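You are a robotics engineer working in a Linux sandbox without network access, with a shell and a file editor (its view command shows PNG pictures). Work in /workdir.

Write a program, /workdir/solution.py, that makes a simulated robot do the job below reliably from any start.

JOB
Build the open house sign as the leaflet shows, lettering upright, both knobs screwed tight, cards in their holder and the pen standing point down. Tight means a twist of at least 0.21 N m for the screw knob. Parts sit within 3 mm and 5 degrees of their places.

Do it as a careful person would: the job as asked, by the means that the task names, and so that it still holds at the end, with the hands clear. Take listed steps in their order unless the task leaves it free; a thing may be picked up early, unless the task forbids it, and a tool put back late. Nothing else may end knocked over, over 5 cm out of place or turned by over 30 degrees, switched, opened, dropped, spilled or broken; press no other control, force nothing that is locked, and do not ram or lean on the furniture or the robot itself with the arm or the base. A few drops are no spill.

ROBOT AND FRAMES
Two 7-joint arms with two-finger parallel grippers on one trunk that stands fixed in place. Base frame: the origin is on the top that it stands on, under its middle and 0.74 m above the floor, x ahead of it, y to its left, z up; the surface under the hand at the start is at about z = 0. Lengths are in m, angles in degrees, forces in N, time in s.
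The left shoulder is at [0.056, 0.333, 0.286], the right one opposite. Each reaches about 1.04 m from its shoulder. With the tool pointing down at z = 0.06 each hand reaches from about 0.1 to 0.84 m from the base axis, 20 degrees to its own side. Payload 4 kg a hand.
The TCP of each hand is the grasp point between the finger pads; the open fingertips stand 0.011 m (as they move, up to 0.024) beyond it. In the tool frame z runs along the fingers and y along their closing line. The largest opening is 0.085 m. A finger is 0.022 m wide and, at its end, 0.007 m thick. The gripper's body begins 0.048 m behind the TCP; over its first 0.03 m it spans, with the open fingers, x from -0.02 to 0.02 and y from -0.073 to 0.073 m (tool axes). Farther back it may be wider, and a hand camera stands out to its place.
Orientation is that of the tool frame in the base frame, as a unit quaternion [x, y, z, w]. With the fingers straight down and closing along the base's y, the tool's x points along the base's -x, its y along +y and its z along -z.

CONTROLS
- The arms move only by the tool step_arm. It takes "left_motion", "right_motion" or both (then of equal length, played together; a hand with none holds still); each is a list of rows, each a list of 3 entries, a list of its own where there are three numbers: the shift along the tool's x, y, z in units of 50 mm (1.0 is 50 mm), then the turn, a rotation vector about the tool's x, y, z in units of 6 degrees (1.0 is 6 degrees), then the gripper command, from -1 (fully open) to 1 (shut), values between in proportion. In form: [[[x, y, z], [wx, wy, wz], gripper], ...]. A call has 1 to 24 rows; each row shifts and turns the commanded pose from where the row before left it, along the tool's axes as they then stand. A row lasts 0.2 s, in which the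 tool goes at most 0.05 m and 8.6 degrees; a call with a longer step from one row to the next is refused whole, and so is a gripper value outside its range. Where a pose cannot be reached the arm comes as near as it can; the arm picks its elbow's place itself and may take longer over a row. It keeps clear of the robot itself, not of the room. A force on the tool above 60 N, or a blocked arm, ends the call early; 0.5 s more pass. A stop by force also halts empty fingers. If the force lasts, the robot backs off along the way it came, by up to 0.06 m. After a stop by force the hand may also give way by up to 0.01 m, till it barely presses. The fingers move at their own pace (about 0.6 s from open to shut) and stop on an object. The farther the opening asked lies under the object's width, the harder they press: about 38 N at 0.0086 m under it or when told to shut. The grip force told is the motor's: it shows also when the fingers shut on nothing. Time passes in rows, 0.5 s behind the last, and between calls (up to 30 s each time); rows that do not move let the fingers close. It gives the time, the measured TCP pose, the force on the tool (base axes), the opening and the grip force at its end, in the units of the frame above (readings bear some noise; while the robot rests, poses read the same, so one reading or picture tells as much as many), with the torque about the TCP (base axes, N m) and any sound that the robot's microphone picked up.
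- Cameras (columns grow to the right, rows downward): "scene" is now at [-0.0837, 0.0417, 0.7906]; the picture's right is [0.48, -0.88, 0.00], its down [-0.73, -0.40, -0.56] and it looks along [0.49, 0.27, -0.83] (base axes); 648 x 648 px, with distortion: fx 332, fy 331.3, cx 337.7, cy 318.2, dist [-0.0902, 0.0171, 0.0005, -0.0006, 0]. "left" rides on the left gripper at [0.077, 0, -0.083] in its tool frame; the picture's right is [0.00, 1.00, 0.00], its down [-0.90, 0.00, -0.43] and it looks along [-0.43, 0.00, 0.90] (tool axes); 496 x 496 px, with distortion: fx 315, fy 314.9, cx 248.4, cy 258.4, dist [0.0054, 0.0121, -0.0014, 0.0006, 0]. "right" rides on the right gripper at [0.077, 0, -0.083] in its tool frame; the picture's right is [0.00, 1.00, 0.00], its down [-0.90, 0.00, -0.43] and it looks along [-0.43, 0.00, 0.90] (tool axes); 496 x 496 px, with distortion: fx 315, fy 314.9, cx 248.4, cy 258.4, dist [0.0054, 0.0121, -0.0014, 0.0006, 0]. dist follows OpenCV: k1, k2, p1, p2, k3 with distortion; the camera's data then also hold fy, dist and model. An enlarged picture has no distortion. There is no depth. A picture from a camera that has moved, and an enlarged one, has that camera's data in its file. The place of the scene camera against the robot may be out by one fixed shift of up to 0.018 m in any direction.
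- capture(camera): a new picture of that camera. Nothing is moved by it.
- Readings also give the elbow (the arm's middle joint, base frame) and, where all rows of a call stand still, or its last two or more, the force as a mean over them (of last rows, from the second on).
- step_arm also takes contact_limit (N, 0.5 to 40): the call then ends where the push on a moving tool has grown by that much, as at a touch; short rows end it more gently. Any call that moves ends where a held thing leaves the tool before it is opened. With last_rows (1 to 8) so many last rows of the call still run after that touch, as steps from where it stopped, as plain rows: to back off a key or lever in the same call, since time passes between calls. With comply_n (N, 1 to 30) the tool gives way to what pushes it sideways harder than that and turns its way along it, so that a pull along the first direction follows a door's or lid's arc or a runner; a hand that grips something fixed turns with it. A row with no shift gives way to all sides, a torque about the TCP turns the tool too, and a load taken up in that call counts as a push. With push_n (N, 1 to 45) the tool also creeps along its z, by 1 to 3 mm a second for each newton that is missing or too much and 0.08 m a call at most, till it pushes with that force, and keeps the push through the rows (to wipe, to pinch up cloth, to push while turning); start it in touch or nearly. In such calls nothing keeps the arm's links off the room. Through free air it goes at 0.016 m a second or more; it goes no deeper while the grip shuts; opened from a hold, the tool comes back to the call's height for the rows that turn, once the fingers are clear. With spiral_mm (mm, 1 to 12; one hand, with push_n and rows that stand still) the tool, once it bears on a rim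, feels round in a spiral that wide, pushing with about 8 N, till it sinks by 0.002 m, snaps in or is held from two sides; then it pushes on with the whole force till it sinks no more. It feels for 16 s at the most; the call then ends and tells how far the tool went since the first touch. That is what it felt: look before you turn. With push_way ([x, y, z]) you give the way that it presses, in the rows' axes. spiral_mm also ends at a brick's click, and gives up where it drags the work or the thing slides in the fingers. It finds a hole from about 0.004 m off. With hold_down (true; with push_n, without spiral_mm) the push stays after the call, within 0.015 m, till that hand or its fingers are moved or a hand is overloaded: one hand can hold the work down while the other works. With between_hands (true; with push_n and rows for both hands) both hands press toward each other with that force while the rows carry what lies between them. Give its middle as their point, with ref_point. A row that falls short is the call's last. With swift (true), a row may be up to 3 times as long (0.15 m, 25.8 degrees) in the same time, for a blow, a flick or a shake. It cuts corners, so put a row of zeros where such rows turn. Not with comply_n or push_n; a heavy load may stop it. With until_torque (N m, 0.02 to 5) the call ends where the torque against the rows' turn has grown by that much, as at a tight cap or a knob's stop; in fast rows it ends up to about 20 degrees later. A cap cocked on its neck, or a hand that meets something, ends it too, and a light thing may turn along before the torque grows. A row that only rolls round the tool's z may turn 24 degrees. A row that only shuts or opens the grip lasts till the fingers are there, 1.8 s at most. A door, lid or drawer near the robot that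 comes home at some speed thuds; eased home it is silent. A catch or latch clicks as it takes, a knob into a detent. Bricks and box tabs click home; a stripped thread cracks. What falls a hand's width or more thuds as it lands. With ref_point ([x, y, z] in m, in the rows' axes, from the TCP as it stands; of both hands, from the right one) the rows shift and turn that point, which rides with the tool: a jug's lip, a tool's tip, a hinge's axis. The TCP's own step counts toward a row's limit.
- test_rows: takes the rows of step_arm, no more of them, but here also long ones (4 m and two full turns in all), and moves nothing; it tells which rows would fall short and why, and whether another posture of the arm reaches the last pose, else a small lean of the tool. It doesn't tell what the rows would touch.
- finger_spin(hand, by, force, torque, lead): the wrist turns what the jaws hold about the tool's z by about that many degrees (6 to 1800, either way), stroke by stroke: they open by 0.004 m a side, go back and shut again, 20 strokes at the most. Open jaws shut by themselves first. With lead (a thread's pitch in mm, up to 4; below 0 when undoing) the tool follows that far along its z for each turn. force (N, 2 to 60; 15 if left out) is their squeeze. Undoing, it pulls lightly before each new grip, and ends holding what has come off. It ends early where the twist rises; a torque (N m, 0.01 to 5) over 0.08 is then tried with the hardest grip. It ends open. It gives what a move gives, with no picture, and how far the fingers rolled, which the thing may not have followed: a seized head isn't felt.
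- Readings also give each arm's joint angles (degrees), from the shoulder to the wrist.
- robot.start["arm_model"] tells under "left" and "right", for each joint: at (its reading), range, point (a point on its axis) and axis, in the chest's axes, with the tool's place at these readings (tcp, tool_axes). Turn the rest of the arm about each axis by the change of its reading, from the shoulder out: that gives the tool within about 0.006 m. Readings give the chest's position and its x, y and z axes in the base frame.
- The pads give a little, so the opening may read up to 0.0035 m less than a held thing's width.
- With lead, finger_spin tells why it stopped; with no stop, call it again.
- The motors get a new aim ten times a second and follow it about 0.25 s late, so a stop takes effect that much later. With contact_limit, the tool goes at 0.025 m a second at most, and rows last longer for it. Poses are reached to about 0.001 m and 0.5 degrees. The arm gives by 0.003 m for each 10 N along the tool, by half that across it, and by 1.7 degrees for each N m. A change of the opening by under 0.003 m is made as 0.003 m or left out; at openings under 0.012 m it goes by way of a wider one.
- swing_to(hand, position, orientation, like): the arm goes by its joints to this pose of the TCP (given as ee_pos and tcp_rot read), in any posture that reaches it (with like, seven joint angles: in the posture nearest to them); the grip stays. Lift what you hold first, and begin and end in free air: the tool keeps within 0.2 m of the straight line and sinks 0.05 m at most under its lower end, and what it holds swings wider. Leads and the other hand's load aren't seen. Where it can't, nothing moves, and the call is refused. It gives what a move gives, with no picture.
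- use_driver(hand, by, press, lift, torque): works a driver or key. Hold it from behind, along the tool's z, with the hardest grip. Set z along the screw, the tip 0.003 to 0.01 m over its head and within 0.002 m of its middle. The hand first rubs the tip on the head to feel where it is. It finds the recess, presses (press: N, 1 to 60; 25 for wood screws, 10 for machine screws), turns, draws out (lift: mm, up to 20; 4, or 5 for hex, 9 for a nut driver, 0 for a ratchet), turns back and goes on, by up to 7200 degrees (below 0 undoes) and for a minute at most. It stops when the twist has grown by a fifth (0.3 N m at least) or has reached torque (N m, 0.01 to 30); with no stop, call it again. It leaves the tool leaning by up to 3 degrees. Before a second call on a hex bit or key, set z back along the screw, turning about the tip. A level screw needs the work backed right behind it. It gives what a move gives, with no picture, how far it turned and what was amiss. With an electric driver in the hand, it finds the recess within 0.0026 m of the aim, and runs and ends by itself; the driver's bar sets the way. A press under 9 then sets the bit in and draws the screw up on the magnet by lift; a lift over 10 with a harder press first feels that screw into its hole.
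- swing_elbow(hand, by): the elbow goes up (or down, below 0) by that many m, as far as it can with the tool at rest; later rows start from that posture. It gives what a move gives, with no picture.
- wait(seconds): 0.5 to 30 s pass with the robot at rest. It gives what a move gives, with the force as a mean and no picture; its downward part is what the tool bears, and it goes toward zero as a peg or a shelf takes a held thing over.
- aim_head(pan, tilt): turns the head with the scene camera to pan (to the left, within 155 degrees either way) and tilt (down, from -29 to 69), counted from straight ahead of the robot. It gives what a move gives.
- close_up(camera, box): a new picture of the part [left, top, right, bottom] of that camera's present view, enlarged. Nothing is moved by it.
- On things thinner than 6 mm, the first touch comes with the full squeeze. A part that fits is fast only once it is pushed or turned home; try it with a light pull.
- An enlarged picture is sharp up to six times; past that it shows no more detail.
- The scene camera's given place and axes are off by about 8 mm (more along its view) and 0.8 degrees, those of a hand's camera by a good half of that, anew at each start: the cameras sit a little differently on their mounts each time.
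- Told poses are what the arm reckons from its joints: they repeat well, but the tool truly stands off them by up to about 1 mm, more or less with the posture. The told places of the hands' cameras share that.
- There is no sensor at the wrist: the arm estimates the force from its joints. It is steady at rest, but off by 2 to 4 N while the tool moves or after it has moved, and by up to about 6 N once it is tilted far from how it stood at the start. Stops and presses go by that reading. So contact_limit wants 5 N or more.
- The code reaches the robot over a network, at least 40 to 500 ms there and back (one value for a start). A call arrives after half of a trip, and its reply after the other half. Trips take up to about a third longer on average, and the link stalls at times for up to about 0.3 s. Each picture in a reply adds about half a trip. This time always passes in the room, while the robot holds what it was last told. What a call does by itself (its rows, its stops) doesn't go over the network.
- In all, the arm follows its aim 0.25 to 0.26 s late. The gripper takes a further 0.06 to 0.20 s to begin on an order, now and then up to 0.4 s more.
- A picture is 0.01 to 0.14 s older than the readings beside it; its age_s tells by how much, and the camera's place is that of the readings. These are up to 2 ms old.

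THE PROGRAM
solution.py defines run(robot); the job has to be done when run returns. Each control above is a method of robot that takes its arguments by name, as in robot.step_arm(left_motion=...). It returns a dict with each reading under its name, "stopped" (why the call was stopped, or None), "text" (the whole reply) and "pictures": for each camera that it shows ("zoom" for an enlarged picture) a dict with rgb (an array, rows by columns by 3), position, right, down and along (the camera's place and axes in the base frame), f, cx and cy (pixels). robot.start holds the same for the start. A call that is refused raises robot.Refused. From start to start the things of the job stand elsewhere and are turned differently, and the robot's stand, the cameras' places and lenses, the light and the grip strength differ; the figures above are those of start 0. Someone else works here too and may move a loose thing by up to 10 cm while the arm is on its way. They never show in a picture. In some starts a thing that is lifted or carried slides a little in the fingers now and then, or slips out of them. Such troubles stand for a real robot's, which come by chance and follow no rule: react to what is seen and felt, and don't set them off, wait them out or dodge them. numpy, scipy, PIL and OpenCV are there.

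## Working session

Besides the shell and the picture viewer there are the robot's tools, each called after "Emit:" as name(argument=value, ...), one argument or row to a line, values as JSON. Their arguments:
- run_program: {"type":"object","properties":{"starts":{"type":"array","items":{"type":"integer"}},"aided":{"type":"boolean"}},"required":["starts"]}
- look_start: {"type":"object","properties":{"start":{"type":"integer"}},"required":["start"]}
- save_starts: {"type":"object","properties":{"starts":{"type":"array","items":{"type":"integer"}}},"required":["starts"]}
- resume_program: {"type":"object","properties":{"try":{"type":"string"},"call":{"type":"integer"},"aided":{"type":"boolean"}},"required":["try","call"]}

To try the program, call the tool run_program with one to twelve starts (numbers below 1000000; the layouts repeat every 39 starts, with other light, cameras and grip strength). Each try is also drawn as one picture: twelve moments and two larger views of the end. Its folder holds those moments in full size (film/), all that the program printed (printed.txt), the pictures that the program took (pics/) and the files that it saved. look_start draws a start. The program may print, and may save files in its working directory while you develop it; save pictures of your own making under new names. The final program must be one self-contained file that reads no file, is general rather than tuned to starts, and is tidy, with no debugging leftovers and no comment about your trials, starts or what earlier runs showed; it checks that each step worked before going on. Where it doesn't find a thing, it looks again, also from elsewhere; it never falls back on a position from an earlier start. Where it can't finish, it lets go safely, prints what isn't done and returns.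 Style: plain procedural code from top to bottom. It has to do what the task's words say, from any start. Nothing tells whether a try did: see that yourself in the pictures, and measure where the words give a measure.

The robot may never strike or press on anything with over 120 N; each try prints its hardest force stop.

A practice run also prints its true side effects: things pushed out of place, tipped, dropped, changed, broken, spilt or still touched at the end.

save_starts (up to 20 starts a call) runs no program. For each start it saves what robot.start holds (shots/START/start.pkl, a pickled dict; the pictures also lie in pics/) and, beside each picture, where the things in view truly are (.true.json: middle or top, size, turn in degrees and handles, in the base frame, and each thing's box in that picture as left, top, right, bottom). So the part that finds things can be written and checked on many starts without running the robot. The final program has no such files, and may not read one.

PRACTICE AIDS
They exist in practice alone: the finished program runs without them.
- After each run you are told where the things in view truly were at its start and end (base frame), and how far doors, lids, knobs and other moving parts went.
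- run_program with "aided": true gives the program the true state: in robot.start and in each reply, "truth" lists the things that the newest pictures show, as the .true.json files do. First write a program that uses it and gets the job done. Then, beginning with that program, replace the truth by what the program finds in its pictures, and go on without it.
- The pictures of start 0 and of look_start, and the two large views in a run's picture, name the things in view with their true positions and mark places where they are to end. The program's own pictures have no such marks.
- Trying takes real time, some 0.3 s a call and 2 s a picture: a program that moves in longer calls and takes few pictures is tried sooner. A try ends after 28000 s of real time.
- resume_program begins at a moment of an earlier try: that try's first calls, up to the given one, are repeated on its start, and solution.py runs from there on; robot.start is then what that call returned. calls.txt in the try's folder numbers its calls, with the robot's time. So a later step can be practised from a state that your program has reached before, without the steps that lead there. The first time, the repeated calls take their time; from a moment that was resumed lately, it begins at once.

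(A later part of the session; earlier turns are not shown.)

Emit:
run_program(
  starts=[0,40,41,7,51,54,55,59,64,66,67,72],
  aided=true,
)

```text
start 0: the program crashed; ended at 611 s after 393 calls; force stops 0; side effects: none; picture: runs/023_start0/film.png
truly, at the start (base frame, m): grooved post middle [0.405, 0.69, 0.101], turned -90.0 degrees; grooved post middle [0.405, 0.6, 0.101], turned 90.0 degrees; green sign strip middle [0.275, 0.645, 0.023], turned -90.0 degrees; red sign panel middle [0.34, 0.645, 0.051], turned -90.0 degrees; blue sign strip middle [0.21, 0.645, 0.023], turned -90.0 degrees; cap rail middle [0.38, 0.39, 0.025], turned -90.0 degrees; card holder middle [0.152, 0.119, 0.02], turned 154.0 degrees; business card pack middle [0.378, 0.061, 0.034], turned -50.0 degrees; guest pen middle [0.375, 0.155, 0.072], turned -90.0 degrees; screw knob middle [0.292, 0.249, 0.023], turned 74.0 degrees; screw knob middle [0.382, 0.207, 0.023], turned 139.0 degrees; studio microphone middle [0.4, -0.188, 0.069], turned -90.0 degrees; white lead middle [0.312, -0.203, 0.003]; blue lead middle [0.246, -0.203, 0.003]; sign base middle [0.245, 0.39, 0.021], turned -90.0 degrees; red lead middle [0.18, -0.203, 0.003]
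truly, at the end (base frame, m): grooved post middle [0.28, 0.488, 0.109], turned -90.0 degrees; grooved post middle [0.28, 0.291, 0.109], turned 90.0 degrees; green sign strip middle [0.279, 0.391, 0.049], turned -90.0 degrees; red sign panel middle [0.279, 0.389, 0.107], turned -90.0 degrees; blue sign strip middle [0.28, 0.388, 0.165], turned -90.0 degrees; cap rail middle [0.279, 0.388, 0.197], turned -90.0 degrees; card holder middle [0.152, 0.119, 0.02], turned 154.0 degrees; business card pack middle [0.378, 0.061, 0.034], turned -50.0 degrees; guest pen middle [0.375, 0.155, 0.072], turned -90.0 degrees; screw knob middle [0.486, 0.17, 0.019], turned -161.0 degrees; screw knob middle [0.406, 0.229, 0.027], turned -51.0 degrees; sign base middle [0.245, 0.39, 0.021], turned -90.0 degrees; sign parts board middle [0.305, 0.39, 0.017], turned -90.0 degrees; sign leaflet middle [0.588, 0.439, 0.133], turned -94.0 degrees; desk camera middle [0.4, -0.313, 0.051], turned -90.0 degrees; studio microphone middle [0.4, -0.188, 0.069], turned -90.0 degrees
Traceback (most recent call last):
  File "solution.py", line 1868, in run
    else: pickle.dump(robot.start['pictures'],open('first.pkl','wb')); _run(Spy(robot))
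                                                                       ~~~~^^^^^^^^^^^^
  File "solution.py", line 1777, in run
    build()
    ~~~~~^^
  File "solution.py", line 1763, in build
    bring(name, goals_for, in_place)
    ~~~~~^^^^^^^^^^^^^^^^^^^^^^^^^^^
  File "solution.py", line 1819, in g
    try: r=f(*a,**k)
           ~^^^^^^^^
  File "solution.py", line 1694, in bring
    advance(name, goals)
    ~~~~~~~^^^^^^^^^^^^^
  File "solution.py", line 1672, in advance
    place = take(name, goals)
  File "solution.py", line 1819, in g
    try: r=f(*a,**k)
           ~^^^^^^^^
  File "solution.py", line 1496, in take
    thing, plan = things[name], approach(name, goals)
                                ~~~~~~~~^^^^^^^^^^^^^
  File "solution.py", line 1479, in approach
    plan = plan_move(name, goals, onward)
  File "solution.py", line 1819, in g
    try: r=f(*a,**k)
           ~^^^^^^^^
  File "solution.py", line 1230, in plan_move
    add_rests(name, onward)
    ~~~~~~~~~^^^^^^^^^^^^^^
  File "solution.py", line 1206, in add_rests
    by_rest = at_rest + (at_rest + kind['costs'] + best).min(1, keepdims=True) + REGRASP_COST
                         ~~~~~~~~^~~~~~~~~~~~~~~
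ValueError: operands could not be broadcast together with shapes (0,) (540,)

start 40: the program ran to its end; ended at 237 s after 110 calls; force stops 0; side effects: none; picture: runs/023_start40/film.png
truly, at the start (base frame, m): grooved post middle [0.455, 0.74, 0.101], turned -90.0 degrees; grooved post middle [0.455, 0.65, 0.101], turned 90.0 degrees; green sign strip middle [0.325, 0.695, 0.023], turned -90.0 degrees; red sign panel middle [0.39, 0.695, 0.051], turned -90.0 degrees; blue sign strip middle [0.26, 0.695, 0.023], turned -90.0 degrees; cap rail middle [0.43, 0.44, 0.025], turned -90.0 degrees; card holder middle [0.207, 0.175, 0.021], turned -19.0 degrees; business card pack middle [0.384, 0.081, 0.034], turned 83.0 degrees; guest pen middle [0.425, 0.205, 0.072], turned -90.0 degrees; screw knob middle [0.152, 0.335, 0.015], turned -147.0 degrees; screw knob middle [0.532, 0.254, 0.019], turned -3.0 degrees; sign parts board middle [0.355, 0.44, 0.017], turned -90.0 degrees; sign base middle [0.295, 0.44, 0.021], turned -90.0 degrees; studio microphone middle [0.45, -0.138, 0.069], turned -90.0 degrees; sign leaflet middle [0.654, 0.427, 0.133], turned -91.0 degrees; white lead middle [0.362, -0.153, 0.003]
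truly, at the end (base frame, m): grooved post middle [0.455, 0.74, 0.101], turned -90.0 degrees; grooved post middle [0.455, 0.65, 0.101], turned 90.0 degrees; green sign strip middle [0.325, 0.695, 0.023], turned -90.0 degrees; red sign panel middle [0.39, 0.695, 0.051], turned -90.0 degrees; blue sign strip middle [0.26, 0.695, 0.023], turned -90.0 degrees; cap rail middle [0.43, 0.44, 0.025], turned -90.0 degrees; card holder middle [0.207, 0.175, 0.021], turned -19.0 degrees; business card pack middle [0.384, 0.081, 0.034], turned 83.0 degrees; guest pen middle [0.425, 0.205, 0.072], turned -90.0 degrees; screw knob middle [0.152, 0.335, 0.015], turned -147.0 degrees; screw knob middle [0.532, 0.254, 0.019], turned -3.0 degrees; desk camera middle [0.45, -0.263, 0.051], turned -90.0 degrees; white plug middle [0.345, -0.272, 0.006], turned 180.0 degrees; white plug middle [0.379, -0.272, 0.006], turned -180.0 degrees; blue plug middle [0.313, -0.272, 0.006], turned 180.0 degrees; sign leaflet middle [0.654, 0.427, 0.133], turned -91.0 degrees

start 41: the program ran to its end; ended at 613 s after 368 calls; force stops 0; side effects: none; picture: runs/023_start41/film.png
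truly, at the start (base frame, m): grooved post middle [0.455, 0.64, 0.101], turned -90.0 degrees; grooved post middle [0.455, 0.55, 0.101], turned 90.0 degrees; green sign strip middle [0.325, 0.595, 0.023], turned -90.0 degrees; red sign panel middle [0.39, 0.595, 0.051], turned -90.0 degrees; blue sign strip middle [0.26, 0.595, 0.023], turned -90.0 degrees; cap rail middle [0.43, 0.34, 0.025], turned -90.0 degrees; card holder middle [0.22, 0.017, 0.022], turned 33.0 degrees; business card pack middle [0.531, 0.064, 0.007], turned 81.0 degrees; guest pen middle [0.425, 0.105, 0.072], turned -90.0 degrees; screw knob middle [0.295, 0.139, 0.023], turned 106.0 degrees; screw knob middle [0.376, 0.16, 0.023], turned -146.0 degrees; sign leaflet middle [0.628, 0.4, 0.133], turned -84.0 degrees; sign parts board middle [0.355, 0.34, 0.017], turned -90.0 degrees; sign base middle [0.295, 0.34, 0.021], turned -90.0 degrees; studio microphone middle [0.45, -0.238, 0.069], turned -90.0 degrees; white lead middle [0.362, -0.253, 0.003]
truly, at the end (base frame, m): grooved post middle [0.33, 0.242, 0.109], turned 90.0 degrees; grooved post middle [0.33, 0.438, 0.109], turned -90.0 degrees; green sign strip middle [0.33, 0.34, 0.049], turned -90.0 degrees; red sign panel middle [0.39, 0.595, 0.051], turned -90.0 degrees; blue sign strip middle [0.26, 0.595, 0.023], turned -90.0 degrees; cap rail middle [0.43, 0.34, 0.025], turned -90.0 degrees; card holder middle [0.22, 0.017, 0.022], turned 33.0 degrees; business card pack middle [0.531, 0.064, 0.007], turned 81.0 degrees; guest pen middle [0.425, 0.105, 0.072], turned -90.0 degrees; screw knob middle [0.416, 0.019, 0.027], turned -109.0 degrees; screw knob middle [0.456, 0.18, 0.027], turned 75.0 degrees; sign base middle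 [0.295, 0.34, 0.021], turned -90.0 degrees; studio microphone middle [0.45, -0.238, 0.069], turned -90.0 degrees; desk camera middle [0.45, -0.363, 0.051], turned -90.0 degrees; sign parts board middle [0.355, 0.34, 0.017], turned -90.0 degrees; white lead middle [0.362, -0.253, 0.003]

start 7: the program ran to its end; ended at 330 s after 219 calls; force stops 0; side effects: none; picture: runs/023_start7/film.png
truly, at the start (base frame, m): grooved post middle [0.455, 0.69, 0.101], turned -90.0 degrees; grooved post middle [0.455, 0.6, 0.101], turned 90.0 degrees; green sign strip middle [0.325, 0.645, 0.023], turned -90.0 degrees; red sign panel middle [0.39, 0.645, 0.051], turned -90.0 degrees; blue sign strip middle [0.26, 0.645, 0.023], turned -90.0 degrees; cap rail middle [0.43, 0.39, 0.025], turned -90.0 degrees; card holder middle [0.207, 0.004, 0.014], turned 148.0 degrees; business card pack middle [0.34, 0.105, 0.034], turned -90.0 degrees; guest pen middle [0.425, 0.155, 0.072], turned -90.0 degrees; screw knob middle [0.229, 0.169, 0.023], turned -148.0 degrees; screw knob middle [0.44, 0.237, 0.023], turned 60.0 degrees; studio microphone middle [0.45, -0.188, 0.069], turned -90.0 degrees; sign parts board middle [0.355, 0.39, 0.017], turned -90.0 degrees; white lead middle [0.362, -0.203, 0.003]; sign leaflet middle [0.614, 0.402, 0.133], turned -91.0 degrees; sign base middle [0.295, 0.39, 0.021], turned -90.0 degrees
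truly, at the end (base frame, m): grooved post middle [0.33, 0.488, 0.109], turned -90.0 degrees; grooved post middle [0.33, 0.292, 0.109], turned 90.0 degrees; green sign strip middle [0.347, 0.581, 0.038], turned -91.0 degrees; red sign panel middle [0.39, 0.645, 0.051], turned -90.0 degrees; blue sign strip middle [0.26, 0.645, 0.023], turned -90.0 degrees; cap rail middle [0.43, 0.39, 0.025], turned -90.0 degrees; card holder middle [0.207, 0.004, 0.014], turned 148.0 degrees; business card pack middle [0.34, 0.105, 0.034], turned -90.0 degrees; guest pen middle [0.425, 0.155, 0.072], turned -90.0 degrees; screw knob middle [0.426, 0.07, 0.027], turned -121.0 degrees; screw knob middle [0.456, 0.23, 0.027], turned -36.0 degrees; desk camera middle [0.45, -0.313, 0.051], turned -90.0 degrees; white plug middle [0.345, -0.322, 0.006], turned 180.0 degrees; white plug middle [0.379, -0.322, 0.006], turned -180.0 degrees; blue plug middle [0.313, -0.322, 0.006], turned 180.0 degrees; studio microphone middle [0.45, -0.188, 0.069], turned -90.0 degrees

start 51: the program ran to its end; ended at 1366 s after 448 calls; force stops 0; side effects: none; picture: runs/023_start51/film.png
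truly, at the start (base frame, m): grooved post middle [0.455, 0.64, 0.101], turned -90.0 degrees; grooved post middle [0.455, 0.55, 0.101], turned 90.0 degrees; green sign strip middle [0.325, 0.595, 0.023], turned -90.0 degrees; red sign panel middle [0.39, 0.595, 0.051], turned -90.0 degrees; blue sign strip middle [0.26, 0.595, 0.023], turned -90.0 degrees; cap rail middle [0.43, 0.34, 0.025], turned -90.0 degrees; card holder middle [0.194, 0.027, 0.019], turned 130.0 degrees; business card pack middle [0.427, 0.022, 0.034], turned -107.0 degrees; guest pen middle [0.425, 0.105, 0.072], turned -90.0 degrees; screw knob middle [0.177, 0.187, 0.015], turned 75.0 degrees; screw knob middle [0.517, 0.403, 0.018], turned 29.0 degrees; studio microphone middle [0.45, -0.238, 0.069], turned -90.0 degrees; white lead middle [0.362, -0.253, 0.003]
truly, at the end (base frame, m): grooved post middle [0.33, 0.438, 0.109], turned -93.0 degrees; grooved post middle [0.33, 0.242, 0.109], turned 87.0 degrees; green sign strip middle [0.33, 0.339, 0.049], turned -90.0 degrees; red sign panel middle [0.33, 0.339, 0.107], turned -90.0 degrees; blue sign strip middle [0.33, 0.339, 0.165], turned -90.0 degrees; cap rail middle [0.33, 0.341, 0.187], turned -90.0 degrees; card holder middle [0.193, 0.027, 0.019], turned 130.0 degrees; business card pack middle [0.427, 0.022, 0.034], turned -107.0 degrees; guest pen middle [0.425, 0.105, 0.072], turned -90.0 degrees; screw knob middle [0.33, 0.242, 0.21], turned 34.0 degrees; screw knob middle [0.268, 0.356, 0.045], turned -76.0 degrees; sign base middle [0.295, 0.34, 0.021], turned -90.0 degrees; studio microphone middle [0.45, -0.238, 0.069], turned -90.0 degrees; desk camera middle [0.45, -0.363, 0.051], turned -90.0 degrees; white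 lead middle [0.362, -0.253, 0.003]; white plug middle [0.345, -0.372, 0.006], turned 180.0 degrees

start 54: the program ran to its end; ended at 530 s after 298 calls; force stops 0; side effects: none; picture: runs/023_start54/film.png
truly, at the start (base frame, m): grooved post middle [0.455, 0.74, 0.101], turned -90.0 degrees; grooved post middle [0.455, 0.65, 0.101], turned 90.0 degrees; green sign strip middle [0.325, 0.695, 0.023], turned -90.0 degrees; red sign panel middle [0.39, 0.695, 0.051], turned -90.0 degrees; blue sign strip middle [0.26, 0.695, 0.023], turned -90.0 degrees; cap rail middle [0.43, 0.44, 0.025], turned -90.0 degrees; card holder middle [0.19, 0.093, 0.018], turned 129.0 degrees; business card pack middle [0.427, 0.045, 0.012], turned 35.0 degrees; guest pen middle [0.425, 0.205, 0.072], turned -90.0 degrees; screw knob middle [0.315, 0.088, 0.023], turned -90.0 degrees; screw knob middle [0.532, 0.375, 0.015], turned 51.0 degrees; studio microphone middle [0.45, -0.138, 0.069], turned -90.0 degrees; white lead middle [0.362, -0.153, 0.003]; blue lead middle [0.296, -0.153, 0.003]; red lead middle [0.23, -0.153, 0.003]; desk camera middle [0.45, -0.263, 0.051], turned -90.0 degrees
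truly, at the end (base frame, m): grooved post middle [0.455, 0.74, 0.101], turned -90.0 degrees; grooved post middle [0.455, 0.65, 0.101], turned 90.0 degrees; green sign strip middle [0.325, 0.695, 0.023], turned -90.0 degrees; red sign panel middle [0.39, 0.695, 0.051], turned -90.0 degrees; blue sign strip middle [0.26, 0.695, 0.023], turned -90.0 degrees; cap rail middle [0.44, 0.439, 0.025], turned -80.0 degrees; card holder middle [0.189, 0.093, 0.018], turned 129.0 degrees; business card pack middle [0.427, 0.045, 0.012], turned 35.0 degrees; guest pen middle [0.425, 0.205, 0.072], turned -90.0 degrees; screw knob middle [0.415, 0.13, 0.027], turned -113.0 degrees; screw knob middle [0.445, 0.56, 0.023], turned 30.0 degrees; sign leaflet middle [0.649, 0.469, 0.133], turned -92.0 degrees; desk camera middle [0.45, -0.263, 0.051], turned -90.0 degrees; white plug middle [0.345, -0.272, 0.006], turned 180.0 degrees; white plug middle [0.379, -0.272, 0.006], turned -180.0 degrees; blue plug middle [0.313, -0.272, 0.006], turned 180.0 degrees

start 55: the program ran to its end; ended at 527 s after 348 calls; force stops 0; side effects: none; picture: runs/023_start55/film.png
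truly, at the start (base frame, m): grooved post middle [0.455, 0.74, 0.101], turned -90.0 degrees; grooved post middle [0.455, 0.65, 0.101], turned 90.0 degrees; green sign strip middle [0.325, 0.695, 0.023], turned -90.0 degrees; red sign panel middle [0.39, 0.695, 0.051], turned -90.0 degrees; blue sign strip middle [0.26, 0.695, 0.023], turned -90.0 degrees; cap rail middle [0.43, 0.44, 0.025], turned -90.0 degrees; card holder middle [0.209, 0.109, 0.021], turned 73.0 degrees; business card pack middle [0.378, 0.115, 0.034], turned 61.0 degrees; guest pen middle [0.425, 0.205, 0.072], turned -90.0 degrees; screw knob middle [0.182, 0.23, 0.015], turned 25.0 degrees; screw knob middle [0.513, 0.297, 0.016], turned -41.0 degrees; studio microphone middle [0.45, -0.138, 0.069], turned -90.0 degrees; sign leaflet middle [0.651, 0.313, 0.133], turned -92.0 degrees; white lead middle [0.362, -0.153, 0.003]; blue lead middle [0.296, -0.153, 0.003]; sign base middle [0.295, 0.44, 0.021], turned -90.0 degrees
truly, at the end (base frame, m): grooved post middle [0.33, 0.538, 0.109], turned 0.0 degrees; grooved post middle [0.33, 0.342, 0.109], turned 90.0 degrees; green sign strip middle [0.324, 0.695, 0.023], turned -90.0 degrees; red sign panel middle [0.39, 0.695, 0.051], turned -90.0 degrees; blue sign strip middle [0.26, 0.695, 0.023], turned -90.0 degrees; cap rail middle [0.43, 0.44, 0.025], turned -90.0 degrees; card holder middle [0.152, 0.156, 0.014], turned 17.0 degrees; business card pack middle [0.378, 0.115, 0.034], turned 61.0 degrees; guest pen middle [0.425, 0.205, 0.072], turned -90.0 degrees; screw knob middle [0.456, 0.123, 0.027], turned -97.0 degrees; screw knob middle [0.456, 0.28, 0.027], turned 68.0 degrees; desk camera middle [0.45, -0.262, 0.051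], turned -90.0 degrees; white plug middle [0.345, -0.272, 0.006], turned 180.0 degrees; white plug middle [0.379, -0.272, 0.006], turned -180.0 degrees; blue plug middle [0.313, -0.272, 0.006], turned -180.0 degrees; blue plug middle [0.279, -0.272, 0.006], turned 180.0 degrees

start 59: the program ran to its end; ended at 381 s after 238 calls; force stops 0; side effects: none; picture: runs/023_start59/film.png
truly, at the start (base frame, m): grooved post middle [0.455, 0.74, 0.101], turned -90.0 degrees; grooved post middle [0.455, 0.65, 0.101], turned 90.0 degrees; green sign strip middle [0.325, 0.695, 0.023], turned -90.0 degrees; red sign panel middle [0.39, 0.695, 0.051], turned -90.0 degrees; blue sign strip middle [0.26, 0.695, 0.023], turned -90.0 degrees; cap rail middle [0.43, 0.44, 0.025], turned -90.0 degrees; card holder middle [0.224, 0.203, 0.022], turned 159.0 degrees; business card pack middle [0.395, 0.042, 0.026], turned 177.0 degrees; guest pen middle [0.425, 0.205, 0.072], turned -90.0 degrees; screw knob middle [0.221, 0.596, 0.023], turned -102.0 degrees; screw knob middle [0.544, 0.5, 0.015], turned -166.0 degrees; studio microphone middle [0.45, -0.138, 0.069], turned -90.0 degrees; white lead middle [0.362, -0.153, 0.003]; blue lead middle [0.296, -0.153, 0.003]; red lead middle [0.23, -0.153, 0.003]; desk camera middle [0.45, -0.263, 0.051], turned -90.0 degrees
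truly, at the end (base frame, m): grooved post middle [0.33, 0.538, 0.109], turned -89.0 degrees; grooved post middle [0.33, 0.342, 0.109], turned 90.0 degrees; green sign strip middle [0.322, 0.693, 0.033], turned -90.0 degrees; red sign panel middle [0.39, 0.695, 0.051], turned -90.0 degrees; blue sign strip middle [0.26, 0.695, 0.023], turned -90.0 degrees; cap rail middle [0.43, 0.44, 0.025], turned -90.0 degrees; card holder middle [0.224, 0.203, 0.022], turned 159.0 degrees; business card pack middle [0.395, 0.042, 0.026], turned 177.0 degrees; guest pen middle [0.425, 0.205, 0.072], turned -90.0 degrees; screw knob middle [0.456, 0.12, 0.027], turned -127.0 degrees; screw knob middle [0.455, 0.28, 0.027], turned -152.0 degrees; desk camera middle [0.45, -0.263, 0.051], turned -90.0 degrees; white plug middle [0.345, -0.272, 0.006], turned 180.0 degrees; white plug middle [0.379, -0.272, 0.006], turned -180.0 degrees; blue plug middle [0.313, -0.272, 0.006], turned 180.0 degrees; blue plug middle [0.279, -0.272, 0.006], turned 180.0 degrees

start 64: the program ran to its end; ended at 1251 s after 551 calls; force stops 0; side effects: none; picture: runs/023_start64/film.png
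truly, at the start (base frame, m): grooved post middle [0.405, 0.69, 0.101], turned -90.0 degrees; grooved post middle [0.405, 0.6, 0.101], turned 90.0 degrees; green sign strip middle [0.275, 0.645, 0.023], turned -90.0 degrees; red sign panel middle [0.34, 0.645, 0.051], turned -90.0 degrees; blue sign strip middle [0.21, 0.645, 0.023], turned -90.0 degrees; cap rail middle [0.38, 0.39, 0.025], turned -90.0 degrees; card holder middle [0.189, 0.142, 0.022], turned -54.0 degrees; business card pack middle [0.299, 0.02, 0.032], turned 63.0 degrees; guest pen middle [0.375, 0.155, 0.072], turned -90.0 degrees; screw knob middle [0.219, 0.236, 0.023], turned 109.0 degrees; screw knob middle [0.316, 0.17, 0.023], turned -108.0 degrees; studio microphone middle [0.4, -0.188, 0.069], turned -90.0 degrees; sign leaflet middle [0.564, 0.262, 0.133], turned -88.0 degrees; white lead middle [0.312, -0.203, 0.003]; blue lead middle [0.246, -0.203, 0.003]
truly, at the end (base frame, m): grooved post middle [0.28, 0.488, 0.109], turned -93.0 degrees; grooved post middle [0.28, 0.292, 0.109], turned 87.0 degrees; green sign strip middle [0.28, 0.389, 0.049], turned -90.0 degrees; red sign panel middle [0.28, 0.39, 0.107], turned -90.0 degrees; blue sign strip middle [0.28, 0.39, 0.165], turned -90.0 degrees; cap rail middle [0.28, 0.391, 0.187], turned -90.0 degrees; card holder middle [0.215, 0.429, 0.041], turned 90.0 degrees; business card pack middle [0.215, 0.429, 0.057], turned -90.0 degrees; guest pen middle [0.215, 0.314, 0.08], turned 129.0 degrees; screw knob middle [0.28, 0.488, 0.21], turned -142.0 degrees; screw knob middle [0.28, 0.292, 0.21], turned 36.0 degrees; desk camera middle [0.4, -0.313, 0.051], turned -90.0 degrees; studio microphone middle [0.4, -0.188,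 0.069], turned -90.0 degrees; sign base middle [0.245, 0.39, 0.021], turned -90.0 degrees; white plug middle [0.329, -0.322, 0.006], turned -180.0 degrees; white plug middle [0.295, -0.322, 0.006], turned 180.0 degrees

start 66: the program ran to its end; ended at 1265 s after 541 calls; force stops 0; side effects: none; picture: runs/023_start66/film.png
truly, at the start (base frame, m): grooved post middle [0.405, 0.69, 0.101], turned -90.0 degrees; grooved post middle [0.405, 0.6, 0.101], turned 90.0 degrees; green sign strip middle [0.275, 0.645, 0.023], turned -90.0 degrees; red sign panel middle [0.34, 0.645, 0.051], turned -90.0 degrees; blue sign strip middle [0.21, 0.645, 0.023], turned -90.0 degrees; cap rail middle [0.38, 0.39, 0.025], turned -90.0 degrees; card holder middle [0.042, 0.144, 0.014], turned 54.0 degrees; business card pack middle [0.323, 0.046, 0.034], turned 68.0 degrees; guest pen middle [0.375, 0.155, 0.072], turned -90.0 degrees; screw knob middle [0.128, 0.224, 0.015], turned -158.0 degrees; screw knob middle [0.459, 0.373, 0.016], turned -48.0 degrees; studio microphone middle [0.4, -0.188, 0.069], turned -90.0 degrees; white lead middle [0.312, -0.203, 0.003]; blue lead middle [0.246, -0.203, 0.003]; sign base middle [0.245, 0.39, 0.021], turned -90.0 degrees; red lead middle [0.18, -0.203, 0.003]
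truly, at the end (base frame, m): grooved post middle [0.28, 0.488, 0.109], turned -93.0 degrees; grooved post middle [0.28, 0.292, 0.109], turned 88.0 degrees; green sign strip middle [0.28, 0.39, 0.049], turned -90.0 degrees; red sign panel middle [0.28, 0.39, 0.107], turned -90.0 degrees; blue sign strip middle [0.28, 0.39, 0.165], turned -90.0 degrees; cap rail middle [0.28, 0.39, 0.187], turned -89.0 degrees; card holder middle [0.004, 0.089, 0.014], turned 50.0 degrees; business card pack middle [0.323, 0.046, 0.034], turned 68.0 degrees; screw knob middle [0.28, 0.292, 0.21], turned -147.0 degrees; screw knob middle [0.28, 0.488, 0.21], turned -13.0 degrees; desk camera middle [0.4, -0.313, 0.051], turned -90.0 degrees; studio microphone middle [0.4, -0.188, 0.069], turned -90.0 degrees; white plug middle [0.329, -0.322, 0.006], turned -180.0 degrees; white plug middle [0.295, -0.322, 0.006], turned 180.0 degrees; blue plug middle [0.263, -0.322, 0.006], turned 180.0 degrees; white lead middle [0.312, -0.203, 0.003]

start 67: the program ran to its end; ended at 740 s after 360 calls; force stops 0; side effects: none; picture: runs/023_start67/film.png
truly, at the start (base frame, m): grooved post middle [0.405, 0.64, 0.101], turned -90.0 degrees; grooved post middle [0.405, 0.55, 0.101], turned 90.0 degrees; green sign strip middle [0.275, 0.595, 0.023], turned -90.0 degrees; red sign panel middle [0.34, 0.595, 0.051], turned -90.0 degrees; blue sign strip middle [0.21, 0.595, 0.023], turned -90.0 degrees; cap rail middle [0.38, 0.34, 0.025], turned -90.0 degrees; card holder middle [0.034, 0.11, 0.014], turned 21.0 degrees; business card pack middle [0.433, 0.08, 0.034], turned -105.0 degrees; guest pen middle [0.375, 0.105, 0.072], turned -90.0 degrees;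 screw knob middle [0.235, 0.134, 0.023], turned -177.0 degrees; screw knob middle [0.498, 0.205, 0.015], turned 14.0 degrees; sign parts board middle [0.305, 0.34, 0.017], turned -90.0 degrees; sign leaflet middle [0.607, 0.256, 0.133], turned -91.0 degrees; studio microphone middle [0.4, -0.238, 0.069], turned -90.0 degrees; sign base middle [0.245, 0.34, 0.021], turned -90.0 degrees; white lead middle [0.312, -0.253, 0.003]
truly, at the end (base frame, m): grooved post middle [0.28, 0.438, 0.109], turned -90.0 degrees; grooved post middle [0.28, 0.242, 0.109], turned 91.0 degrees; green sign strip middle [0.293, 0.594, 0.017], turned -90.0 degrees; red sign panel middle [0.34, 0.595, 0.051], turned -90.0 degrees; blue sign strip middle [0.21, 0.595, 0.023], turned -90.0 degrees; cap rail middle [0.38, 0.34, 0.025], turned -90.0 degrees; card holder middle [0.034, 0.11, 0.014], turned 21.0 degrees; business card pack middle [0.433, 0.08, 0.034], turned -105.0 degrees; guest pen middle [0.375, 0.105, 0.072], turned -90.0 degrees; screw knob middle [0.364, 0.02, 0.027], turned -138.0 degrees; screw knob middle [0.215, 0.02, 0.027], turned -172.0 degrees; studio microphone middle [0.4, -0.238, 0.069], turned -90.0 degrees; desk camera middle [0.4, -0.363, 0.051], turned -90.0 degrees; white plug middle [0.329, -0.372, 0.006], turned -180.0 degrees; white lead middle [0.312, -0.253, 0.003]; white plug middle [0.295, -0.372, 0.006], turned 180.0 degrees

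start 72: the program ran to its end; ended at 1255 s after 569 calls; force stops 0; side effects: none; picture: runs/023_start72/film.png
truly, at the start (base frame, m): grooved post middle [0.455, 0.74, 0.101], turned -90.0 degrees; grooved post middle [0.455, 0.65, 0.101], turned 90.0 degrees; green sign strip middle [0.325, 0.695, 0.023], turned -90.0 degrees; red sign panel middle [0.39, 0.695, 0.051], turned -90.0 degrees; blue sign strip middle [0.26, 0.695, 0.023], turned -90.0 degrees; cap rail middle [0.43, 0.44, 0.025], turned -90.0 degrees; card holder middle [0.239, 0.104, 0.022], turned 89.0 degrees; business card pack middle [0.354, 0.045, 0.007], turned 8.0 degrees; guest pen middle [0.425, 0.205, 0.072], turned -90.0 degrees; screw knob middle [0.173, 0.37, 0.015], turned 37.0 degrees; screw knob middle [0.443, 0.263, 0.023], turned 101.0 degrees; sign parts board middle [0.355, 0.44, 0.017], turned -90.0 degrees; sign base middle [0.295, 0.44, 0.021], turned -90.0 degrees; studio microphone middle [0.45, -0.138, 0.069], turned -90.0 degrees; white lead middle [0.362, -0.153, 0.003]; blue lead middle [0.296, -0.153, 0.003]
truly, at the end (base frame, m): grooved post middle [0.324, 0.54, 0.109], turned -92.0 degrees; grooved post middle [0.33, 0.344, 0.109], turned 89.0 degrees; green sign strip middle [0.327, 0.441, 0.049], turned -88.0 degrees; red sign panel middle [0.327, 0.442, 0.107], turned -88.0 degrees; blue sign strip middle [0.327, 0.442, 0.165], turned -88.0 degrees; cap rail middle [0.327, 0.442, 0.187], turned -88.0 degrees; card holder middle [0.261, 0.48, 0.041], turned -88.0 degrees; business card pack middle [0.261, 0.479, 0.057], turned 92.0 degrees; guest pen middle [0.263, 0.365, 0.08], turned -131.0 degrees; screw knob middle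 [0.33, 0.344, 0.21], turned -157.0 degrees; screw knob middle [0.324, 0.54, 0.21], turned 75.0 degrees; desk camera middle [0.45, -0.263, 0.051], turned -90.0 degrees; sign base middle [0.292, 0.441, 0.021], turned -88.0 degrees; white plug middle [0.345, -0.272, 0.006], turned 180.0 degrees; white plug middle [0.379, -0.272, 0.006], turned -180.0 degrees; blue plug middle [0.313, -0.272, 0.006], turned 180.0 degrees
```

```bash
cd /workdir && python sm.py 23
```

```text
023_start0 ['391 608.1 END cpu 100 pics 100'] picks 12 lowerings 12 BAD cap rail 11mm 5deg; screw knob 231mm 0deg; screw knob 341mm 0deg; card holder 318mm 64deg worst 2.0mm 0deg
    Traceback (most recent call last):
    ValueError: operands could not be broadcast together with shapes (0,) (540,) 
023_start67 ['358 739.0 END cpu 102 pics 95'] picks 6 lowerings 9 (no truth)
    326 673.1 TROUBLE in put : the green strip has slid too far in the fingers
    341 698.3 TROUBLE in put : the green strip has slid too far in the fingers
    353 718.2 TROUBLE in bring : the green strip is not in its place
    353 718.2 PRINT Stopped: the green strip is not in its place. Not in place: green strip, red panel, blue strip, rail, first knob, second knob, holder,
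023_start41 ['366 612.5 END cpu 129 pics 97'] picks 9 lowerings 11 BAD red sign panel 268mm 0deg; blue sign strip 300mm 0deg; cap rail 190mm 0deg; screw knob 231mm 0deg worst 0.0mm 0deg
    349 573.5 TROUBLE in put : the green strip has slid too far in the fingers
    361 589.7 TROUBLE in bring : the green strip is not in its place
    361 589.7 PRINT Stopped: the green strip is not in its place. Not in place: green strip, red panel, blue strip, rail, first knob, second knob, holder,
023_start40 ['108 236.8 END cpu 36 pics 35'] picks 0 lowerings 0 (no truth)
    107 232.8 TROUBLE in locate : the holder was not found
    107 232.8 PRINT Stopped: the holder was not found. Not in place: first post, second post, green strip, red panel, blue strip, rail, first knob, second
023_start59 ['236 380.8 END cpu 59 pics 56'] picks 6 lowerings 6 (no truth)
    212 335.1 TROUBLE in put : the green strip has slid too far in the fingers
    220 347.6 TROUBLE in put : the green strip has slid too far in the fingers
    231 361.9 TROUBLE in bring : the green strip is not in its place
    231 361.9 PRINT Stopped: the green strip is not in its place. Not in place: green strip, red panel, blue strip, rail, first knob, second knob, holder,
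023_start66 ['539 1264.5 END cpu 135 pics 127'] picks 16 lowerings 14 (no truth)
    345 534.7 stop: step_arm stopped in row 4 (left hand): the held thing left the tool; the commanded pose is now the measured one F [0.0, 0.0, -0.6] w 0
    346 537.2 TROUBLE in move : the arm was stopped: stopped in row 4 (left hand): the held thing left the tool; the commanded pose is now the measured on
    500 1159.7 TROUBLE in take : the holder is not rightly between the fingers
    521 1206.3 TROUBLE in take : the holder is not rightly between the fingers
    531 1225.5 TROUBLE in plan_move : there is no way to grip the holder
    537 1241.4 TROUBLE in plan_move : there is no way to grip the holder
    538 1254.5 PRINT Stopped: there is no way to grip the holder. Not in place: holder, cards, pen.
023_start51 ['446 1366.0 END cpu 103 pics 104'] picks 13 lowerings 11 BAD screw knob 194mm 123deg; card holder 361mm 40deg; business card pack 394mm 17deg; guest pen 226mm 0deg worst 1.4mm 3deg
     81 150.2 stop: step_arm stopped in row 9 (left hand): the held thing left the tool; the commanded pose is now the measured one F [-1.4, -0.3, 1.5] w 
     81 150.2 SOUND ['thud']
     82 153.7 TROUBLE in move : the arm was stopped: stopped in row 9 (left hand): the held thing left the tool; the commanded pose is now the measured on
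    385 768.0 stop: step_arm stopped in row 4 (left hand): the held thing left the tool; the commanded pose is now the measured one F [-0.1, -0.5, 1.2] w 
    385 768.0 SOUND ['thud']
    386 770.3 TROUBLE in move : the arm was stopped: stopped in row 4 (left hand): the held thing left the tool; the commanded pose is now the measured on
    416 809.6 stop: finger_spin the grip shut on nothing F [0.3, 0.5, 0.9] w 0.0075
    ... 3 more
    445 1358.2 PRINT Stopped: there is no way to grip the second knob. Not in place: second knob, holder, cards, pen.
023_start7 ['217 329.8 END cpu 57 pics 55'] picks 6 lowerings 5 (no truth)
    201 302.6 stop: step_arm stopped in row 4 (left hand): the held thing left the tool; the commanded pose is now the measured one F [0.7, 0.5, 0.4] w 0.
    201 302.6 SOUND ['thud']
    202 304.9 TROUBLE in move : the arm was stopped: stopped in row 4 (left hand): the held thing left the tool; the commanded pose is now the measured on
    209 311.9 TROUBLE in plan_move : there is no way to grip the green strip
    215 318.4 TROUBLE in plan_move : there is no way to grip the green strip
    216 321.1 PRINT Stopped: there is no way to grip the green strip. Not in place: green strip, red panel, blue strip, rail, first knob, second knob, hol
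023_start55 ['346 526.5 END cpu 85 pics 87'] picks 9 lowerings 11 (no truth)
    231 357.6 TROUBLE in put : the green strip has slid too far in the fingers
    277 418.1 TROUBLE in put : the green strip has slid too far in the fingers
    324 483.1 TROUBLE in put : the green strip has slid too far in the fingers
    332 494.6 TROUBLE in put : the green strip has slid too far in the fingers
    341 506.7 TROUBLE in bring : the green strip is not in its place
    341 506.7 PRINT Stopped: the green strip is not in its place. Not in place: green strip, red panel, blue strip, rail, first knob, second knob, holder,
023_start72 ['567 1254.2 END cpu 117 pics 130'] picks 17 lowerings 17 BAD grooved post 3mm 1deg; grooved post 3mm 2deg; screw knob 3mm 0deg; screw knob 3mm 0deg worst 2.2mm 2deg
    371 734.2 TROUBLE in measure_load : the second post or the rail is not where it was
    462 1076.1 TROUBLE in take : the cards is not rightly between the fingers
023_start64 ['549 1250.6 END cpu 118 pics 128'] picks 15 lowerings 20 OK worst 1.4mm 3deg
    482 1123.5 TROUBLE in plan_move : there is no way to grip the cards
023_start54 ['296 530.0 END cpu 76 pics 70'] picks 3 lowerings 2 (no truth)
    118 218.5 stop: step_arm stopped in row 3 (left hand): the held thing left the tool; the commanded pose is now the measured one F [0.1, -0.4, -1.4] w 
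    119 221.0 TROUBLE in move : the arm was stopped: stopped in row 3 (left hand): the held thing left the tool; the commanded pose is now the measured on
    158 272.8 TROUBLE in take : the fingers met something on the way to the second knob
    173 300.2 TROUBLE in take : the fingers met something on the way to the second knob
    189 331.4 TROUBLE in take : the fingers met something on the way to the second knob
    204 357.7 TROUBLE in take : the fingers met something on the way to the second knob
    218 380.0 TROUBLE in take : the fingers met something on the way to the second knob
    ... 6 more
    295 517.4 PRINT Stopped: the second knob is not in its place. Not in place: first post, second post, green strip, red panel, blue strip, rail, first k
```

```bash
cd /workdir && for r in 59 67; do echo == $r; sed -n '/=== bring green/,$p' runs/023_start$r/log.txt | cut -c1-210 | head -42; done
```

```text
== 59
182 296.6 === bring green strip
188 303.8    fit green strip pic 187 n 1 sh 0.54 p 0.61 (0.3228 0.6945 0.0230 y90.0 t0.2) err[-2.2 -0.5  0. ] T[y-90 t0] 
188 303.8    fit green strip pic 187 n 3 sh 0.55 p 0.61 (0.3228 0.6945 0.0230 y90.0 t0.3) err[-2.2 -0.5 -0. ] T[y-90 t0] 
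188 303.8    fit green strip pic 187 n 10 sh 0.58 p 0.52 (0.3228 0.6997 0.0230 y90.1 t0.4) err[-2.2  4.7 -0. ] T[y-90 t0] 
188 303.8    fit green strip pic 187 n 1 sh 0.58 p 0.58 (0.3228 0.6997 0.0228 y90.3 t1.2) err[-2.2  4.7 -0.2] T[y-90 t0] 
188 303.8    fit green strip pic 187 n 1 sh 0.58 p 0.51 (0.3228 0.6998 0.0230 y90.0 t0.0) err[-2.2  4.8  0. ] T[y-90 t0] 
188 303.8 plan green strip cost 6.0 tool (0.323 0.694 0.050 lean 9 cam 90) grasp [ 0. -6. 42.] to [0.33, 0.439, 0.034] t0 0.1s
191 308.6    fit green strip pic 191 n 1 sh 0.69 p 0.76 (0.3243 0.6998 0.0230 y90.1 t0.0) err[-0.7  4.8  0. ] T[y-90 t0] 
191 308.6 plan green strip cost 1.8 tool (0.324 0.694 0.050 lean 9 cam 90) grasp [ 0. -6. 42.] to [0.33, 0.439, 0.034] t0 0.1s
195 314.0 grip 0.000 -> 0.0060 27.7
202 321.4    fit green strip pic 201 n 1 sh 0.53 p 0.72 (0.3308 0.4402 0.2303 y90.4 t0.4) err[-0.2  4.2 -0.7] T[y-90 t0] host 0.55
202 321.4    fit green strip pic 201 n 46 sh 0.69 p 0.84 (0.3308 0.4403 0.2232 y90.2 t0.1) err[-0.2  4.3 -7.8] T[y-90 t0] 
202 321.4    fit green strip pic 201 n 1 sh 0.70 p 0.81 (0.3309 0.4402 0.2231 y90.3 t0.2) err[-0.1  4.2 -7.9] T[y-90 t0] host 0.54
202 321.4 load moved [-1.6 -0.2  6.3 -0.5  0.5  0. ] host shift [-0.3  0.   0. ] w 0.006
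208 329.6    fit green strip pic 207 n 1 sh 0.43 p 0.74 (0.3303 0.4391 0.1879 y90.5 t1.3) err[ 0.3  5.1 -3.1] T[y-89 t16] 
208 329.6    fit green strip pic 207 n 46 sh 0.68 p 0.88 (0.3304 0.4377 0.1834 y90.5 t14.0) err[ 0.4  3.7 -7.6] T[y-89 t16] 
208 329.6    fit green strip pic 207 n 1 sh 0.70 p 0.88 (0.3305 0.4378 0.1830 y90.5 t14.1) err[ 0.5  3.8 -8. ] T[y-89 t16] 
208 329.6 load moved [  7.    0.1  -1.6   0.2 -13.3   0. ] host shift [0. 0. 0.] w 0.006
208 329.6 lowered short 167.0 (0.331 0.434 0.214 lean 8 cam 90) F [-0.9, 2.4, 5.0]
212 335.1    fit green strip pic 211 n 1 sh 0.50 p 0.70 (0.3302 0.4392 0.2367 y90.4 t0.6) err[ 0.2  5.2 -3.3] T[y-89 t15] host 0.51
212 335.1    fit green strip pic 211 n 46 sh 0.71 p 0.84 (0.3305 0.4387 0.2305 y90.6 t14.8) err[ 0.5  4.7 -9.5] T[y-89 t15] 
212 335.1    fit green strip pic 211 n 1 sh 0.71 p 0.84 (0.3306 0.4386 0.2303 y90.6 t14.8) err[ 0.6  4.6 -9.7] T[y-89 t15] host 0.54
212 335.1 load moved [ 1.3 -0.1  2.  -0.2 -1.4 -0.1] host shift [-0.4  0.1  0. ] w 0.006
212 335.1 TROUBLE in put : the green strip has slid too far in the fingers
213 339.2 PRINT the green strip has slid too far in the fingers; trying again
216 342.8    swing [-24.5, 8.3, 20.1, 103.2, 17.2, 54.3, -54.4] -> [-38.4, 8.2, 3.9, 102.6, 20.3, 55.3, -57.5]
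220 347.6    fit green strip pic 219 n 1 sh 0.55 p 0.84 (0.3223 0.6986 0.0568 y90.3 t14.2) err[ 0.3  5.6 -1.2] T[y-90 t1] 
220 347.6    fit green strip pic 219 n 46 sh 0.92 p 0.92 (0.3227 0.6968 0.0560 y90.5 t6.5) err[ 0.7  3.8 -2. ] T[y-90 t1] 
220 347.6    fit green strip pic 219 n 1 sh 0.92 p 0.91 (0.3227 0.6963 0.0563 y90.6 t6.0) err[ 0.7  3.3 -1.7] T[y-90 t1] 
220 347.6 load moved [ 2.7  0.7 -6.9  0.7 -5.7  0. ] host shift [0. 0. 0.] w 0.006
220 347.6 TROUBLE in put : the green strip has slid too far in the fingers
221 350.6 PRINT the green strip has slid too far in the fingers; trying again
222 351.7 PRINT the green strip cannot be put down as it is held; trying again
223 352.9 PRINT the green strip cannot be put down as it is held; trying again
224 354.0 PRINT the green strip cannot be put down as it is held; trying again
225 355.1 PRINT the green strip cannot be put down as it is held; trying again
226 356.2 PRINT the green strip cannot be put down as it is held; trying again
227 357.4 PRINT the green strip cannot be put down as it is held; trying again
228 358.5 PRINT the green strip cannot be put down as it is held; trying again
229 359.6 PRINT the green strip cannot be put down as it is held; trying again
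230 360.7 PRINT the green strip cannot be put down as it is held; trying again
231 361.9 PRINT the green strip cannot be put down as it is held; trying again
== 67
263 552.5 === bring green strip
269 565.2    fit green strip pic 268 n 1 sh 0.65 p 0.68 (0.2744 0.5971 0.0236 y89.9 t0.5) err[-0.6  2.1  0.6] T[y-90 t0] 
269 565.2    fit green strip pic 268 n 3 sh 0.75 p 0.81 (0.2735 0.5951 0.0233 y89.9 t1.3) err[-1.5  0.1  0.3] T[y-90 t0] 
269 565.2    fit green strip pic 268 n 10 sh 0.78 p 0.82 (0.2733 0.5951 0.0237 y89.8 t2.7) err[-1.7  0.1  0.7] T[y-90 t0] 
269 565.2    fit green strip pic 268 n 1 sh 0.89 p 0.79 (0.2733 0.5950 0.0270 y89.4 t6.7) err[-1.7 -0.   4. ] T[y-90 t0] 
269 565.2 plan green strip cost 11.0 tool (0.276 0.600 0.054 lean 9 cam -90) grasp [ 0.  6. 42.] to [0.28, 0.34, 0.034] t0 0.1s
271 573.0    swing [-74.2, 33.4, -32.8, 112.5, 22.2, 50.3, 118.5] -> [-51.5, 28.9, -0.8, 113.3, 1.4, 47.1, 139.8]
273 576.9    fit green strip pic 273 n 1 sh 0.68 p 0.93 (0.2737 0.5943 0.0270 y89.8 t6.7) err[-1.3 -0.7  4. ] T[y-90 t0] 
273 576.9 plan green strip cost 6.9 tool (0.277 0.599 0.054 lean 9 cam -89) grasp [ 0.  6. 42.] to [0.28, 0.34, 0.034] t0 0.1s
277 583.8 grip 0.000 -> 0.0064 30.7
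284 592.7    fit green strip pic 283 n 1 sh 0.46 p 0.43 (0.2790 0.3414 0.2307 y90.1 t0.7) err[0.  0.4 6.7] T[y-90 t2] host 0.42
284 592.7    fit green strip pic 283 n 46 sh 0.54 p 0.73 (0.2790 0.3459 0.2220 y89.9 t0.7) err[-0.   4.9 -2. ] T[y-90 t2] 
284 592.7    fit green strip pic 283 n 1 sh 0.54 p 0.70 (0.2789 0.3452 0.2217 y90.0 t0.7) err[-0.1  4.2 -2.3] T[y-90 t2] host 0.42
284 592.7 load moved [-4.6  0.   7.5 -0.1 -0.9 -0. ] host shift [ 0. -0.  0.] w 0.006
290 603.2    fit green strip pic 289 n 1 sh 0.49 p 0.59 (0.2792 0.3361 0.1882 y89.9 t2.0) err[-0.8  3.1  4.2] T[y-90 t19] 
290 603.2    fit green strip pic 289 n 46 sh 0.55 p 0.83 (0.2794 0.3383 0.1771 y89.6 t11.0) err[-0.6  5.3 -6.9] T[y-90 t19] 
290 603.2    fit green strip pic 289 n 1 sh 0.54 p 0.83 (0.2794 0.3382 0.1773 y89.6 t10.9) err[-0.6  5.2 -6.7] T[y-90 t19] 
290 603.2 load moved [-5.1 -0.4  3.3 -0.5 10.7  0.3] host shift [0. 0. 0.] w 0.006
290 603.2 lowered short 167.0 (0.279 0.342 0.215 lean 10 cam -90) F [0.5, 1.4, 0.5]
294 610.3    fit green strip pic 293 n 1 sh 0.47 p 0.51 (0.2790 0.3366 0.2385 y89.8 t0.9) err[0.  2.6 4.5] T[y-90 t19] host 0.35
294 610.3    fit green strip pic 293 n 46 sh 0.51 p 0.59 (0.2792 0.3381 0.2324 y89.8 t21.5) err[ 0.2  4.1 -1.6] T[y-90 t19] 
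294 610.3    fit green strip pic 293 n 1 sh 0.51 p 0.61 (0.2792 0.3378 0.2317 y89.9 t21.4) err[ 0.2  3.8 -2.3] T[y-90 t19] host 0.35
294 610.3 load moved [ 10.9   0.4 -10.1   0.4 -10.1  -0.2] host shift [-0. -0.  0.] w 0.006
300 621.5    fit green strip pic 299 n 1 sh 0.55 p 0.62 (0.2793 0.3422 0.1802 y90.3 t2.6) err[-0.7  3.2  4.2] T[y-90 t19] 
300 621.5    fit green strip pic 299 n 46 sh 0.57 p 0.85 (0.2795 0.3433 0.1684 y90.0 t11.6) err[-0.5  4.3 -7.6] T[y-90 t19] 
300 621.5    fit green strip pic 299 n 1 sh 0.57 p 0.85 (0.2795 0.3433 0.1685 y90.0 t11.6) err[-0.5  4.3 -7.5] T[y-90 t19] 
300 621.5 load moved [-8.4 -0.3 12.2 -0.3 10.4  0.2] host shift [0. 0. 0.] w 0.006
300 621.5 lowered short 167.0 (0.279 0.348 0.207 lean 10 cam -90) F [0.4, 0.3, -0.2]
304 628.6    fit green strip pic 303 n 1 sh 0.46 p 0.51 (0.2795 0.3415 0.2297 y90.3 t1.9) err[-0.5  3.5  4.7] T[y-90 t19] host 0.41
304 628.6    fit green strip pic 303 n 46 sh 0.51 p 0.56 (0.2799 0.3432 0.2246 y90.2 t21.4) err[-0.1  5.2 -0.4] T[y-90 t19] 
304 628.6    fit green strip pic 303 n 1 sh 0.51 p 0.56 (0.2798 0.3430 0.2251 y90.1 t21.4) err[-0.2  5.   0.1] T[y-90 t19] host 0.42
304 628.6 load moved [  9.8   0.4 -10.7   0.4  -9.7  -0.2] host shift [ 0. -0.  0.] w 0.006
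310 639.0    fit green strip pic 309 n 1 sh 0.57 p 0.60 (0.2795 0.3417 0.1788 y90.5 t1.3) err[-0.5  2.7  3.8] T[y-90 t18] 
310 639.0    fit green strip pic 309 n 46 sh 0.55 p 0.86 (0.2799 0.3437 0.1679 y90.0 t11.0) err[-0.1  4.7 -7.1] T[y-90 t18] 
310 639.0    fit green strip pic 309 n 1 sh 0.56 p 0.86 (0.2798 0.3437 0.1680 y90.0 t11.0) err[-0.2  4.7 -7. ] T[y-90 t18] 
310 639.0 load moved [ 0.1  0.1  1.1 -0.1  0.1 -0.2] host shift [0. 0. 0.] w 0.006
311 639.0    stop: step_arm contact F [0.5, 1.4, -1.2] w 0.006
312 650.5 lowered short 14.4 (0.280 0.348 0.091 lean 9 cam -90) F [0.4, 1.6, -1.5]
316 655.2    fit green strip pic 315 n 1 sh 0.50 p 0.47 (0.2799 0.3443 0.2280 y89.8 t1.2) err[-0.1  1.3  3. ] T[y-90 t4] host 0.45
316 655.2    fit green strip pic 315 n 46 sh 0.51 p 0.86 (0.2796 0.3482 0.2151 y90.0 t1.3) err[-0.4  5.2 -9.9] T[y-90 t4] 
316 655.2    fit green strip pic 315 n 1 sh 0.54 p 0.82 (0.2795 0.3474 0.2146 y90.1 t1.6) err[ -0.5   4.4 -10.4] T[y-90 t4] host 0.45
316 655.2 load moved [-6.6  0.  12.7 -0.   0.4 -0.1] host shift [-0. -0.  0.] w 0.006
```

```bash
cd /workdir && cat sh.py; cat off.py | head -60; python sh.py 023_start59 3 520 187 188 191 201 202 207
```

```text
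exec(open('/workdir/off.py').read())
openrun(sys.argv[1]); ids=[int(a) for a in sys.argv[4:]]
tile([shot(i,others=len(ids)<3) for i in ids],int(sys.argv[2]),'/workdir/a.png',int(sys.argv[3]))
# offline helpers: exec(open('off.py').read())
import glob
for f in sorted(glob.glob('/workdir/src/[a-z]_*.py')): exec(compile(open(f).read(),f,'exec'))
import pickle,json,sys,time
from PIL import Image
np.set_printoptions(precision=3,suppress=True,linewidth=200)
hand.update(load=None)
def loadpic(path):
    p=json.load(open(path[:-4]+'.json')); p['rgb']=np.array(Image.open(path).convert('RGB')); return p
def rgb_of(view): return (view['image']*5)**2-10
def overlay(view,items,scale=1,step=4):
    rgb=rgb_of(view)
    im=np.clip(rgb*(220/np.percentile(rgb,99))*(0.6+0.4*view['open'][...,None]),0,255).astype(np.uint8)
    im=cv2.resize(im,None,fx=scale,fy=scale,interpolation=cv2.INTER_CUBIC)
    for model,M,screens in items:
        pts,al=edge_points(view,model,M,screens,step)
        for u,v in (project(view,apply(M,pts))+0.5)*scale-0.5: cv2.circle(im,(int(u*16),int(v*16)),10,(0,255,255),-1,cv2.LINE_AA,4)
    return im
def show_all(view,scale=1,step=4):
    return overlay(view,[(t['kind'],into_camera(view)@t['pose'],screens(view,n)) for n,t in things.items() if t['pose'] is not None],scale,step)
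def tile(ims,cols,out,size=None):
    if size: ims=[cv2.resize(m,(size,size),interpolation=cv2.INTER_AREA) for m in ims]
    h,w=ims[0].shape[:2]; W=np.zeros((h*((len(ims)+cols-1)//cols),w*cols,3),np.uint8)
    for i,m in enumerate(ims): W[h*(i//cols):h*(i//cols+1),w*(i%cols):w*(i%cols+1)]=m
    Image.fromarray(W).save(out)
def brief(name,pose):
    k=things[name]['kind']; m=apply(pose,k['middle'])
    return '(%.4f %.4f %.4f yaw %.1f tilt %.1f)'%(*m,heading(pose[:3,1]),angle(pose[:3,2],Z))
KIT=None
def openrun(d):
    global RUN,REC,PICS,KIT,VIEWS
    RUN=sorted(glob.glob('/workdir/runs/'+d+'*'))[0]; REC,VIEWS=pickle.load(open(RUN+'/rec.pkl','rb'))
    ids=[int(l.split()[0]) for l in open(RUN+'/calls.txt') if 'close_up' in l]
    files=sorted(glob.glob(RUN+'/pics/*_zoom.png'),key=lambda f:int(f.split('/')[-1].split('_')[0]))
    PICS=dict(zip(ids[::-1],files[::-1]))
    KIT=KIT or make_kit()
def restore(r):
    hand['aim']=np.eye(4)
    things.clear(); things.update({n:dict(t,kind=KIT[n]) for n,t in r['things'].items()})
    clutter[:]=r['clutter']; lenses.update({k:dict(v) for k,v in r['lenses'].items()}); hand.update(r['hand']); hand['readings']={'left_grip_width':r['width']}
def view_at(i):
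    cam,blind,lens=VIEWS[i]; keep=lenses.get(cam); lenses[cam]=lens
    v=make_view(loadpic(PICS[i]),cam,blind); v['id']=i; lenses[cam]=keep or lens; return v
def fits(i): return [r for r in REC if r['what']=='fit' and i in r['views']]
def shot(i,k=-1,others=False):
    r=fits(i)[k]; restore(r); v=view_at(i); things[r['name']]['pose']=r['result']['pose']
    names=[n for n in things if things[n]['pose'] is not None] if others else [r['name'],*r['hosts']]
    im=overlay(v,[(things[n]['kind'],into_camera(v)@things[n]['pose'],screens(v,n)) for n in names],1,6)
    cv2.putText(im,'%d %.2f'%(i,r['result']['share']),(5,30),0,1,(255,255,0),2); return im
```

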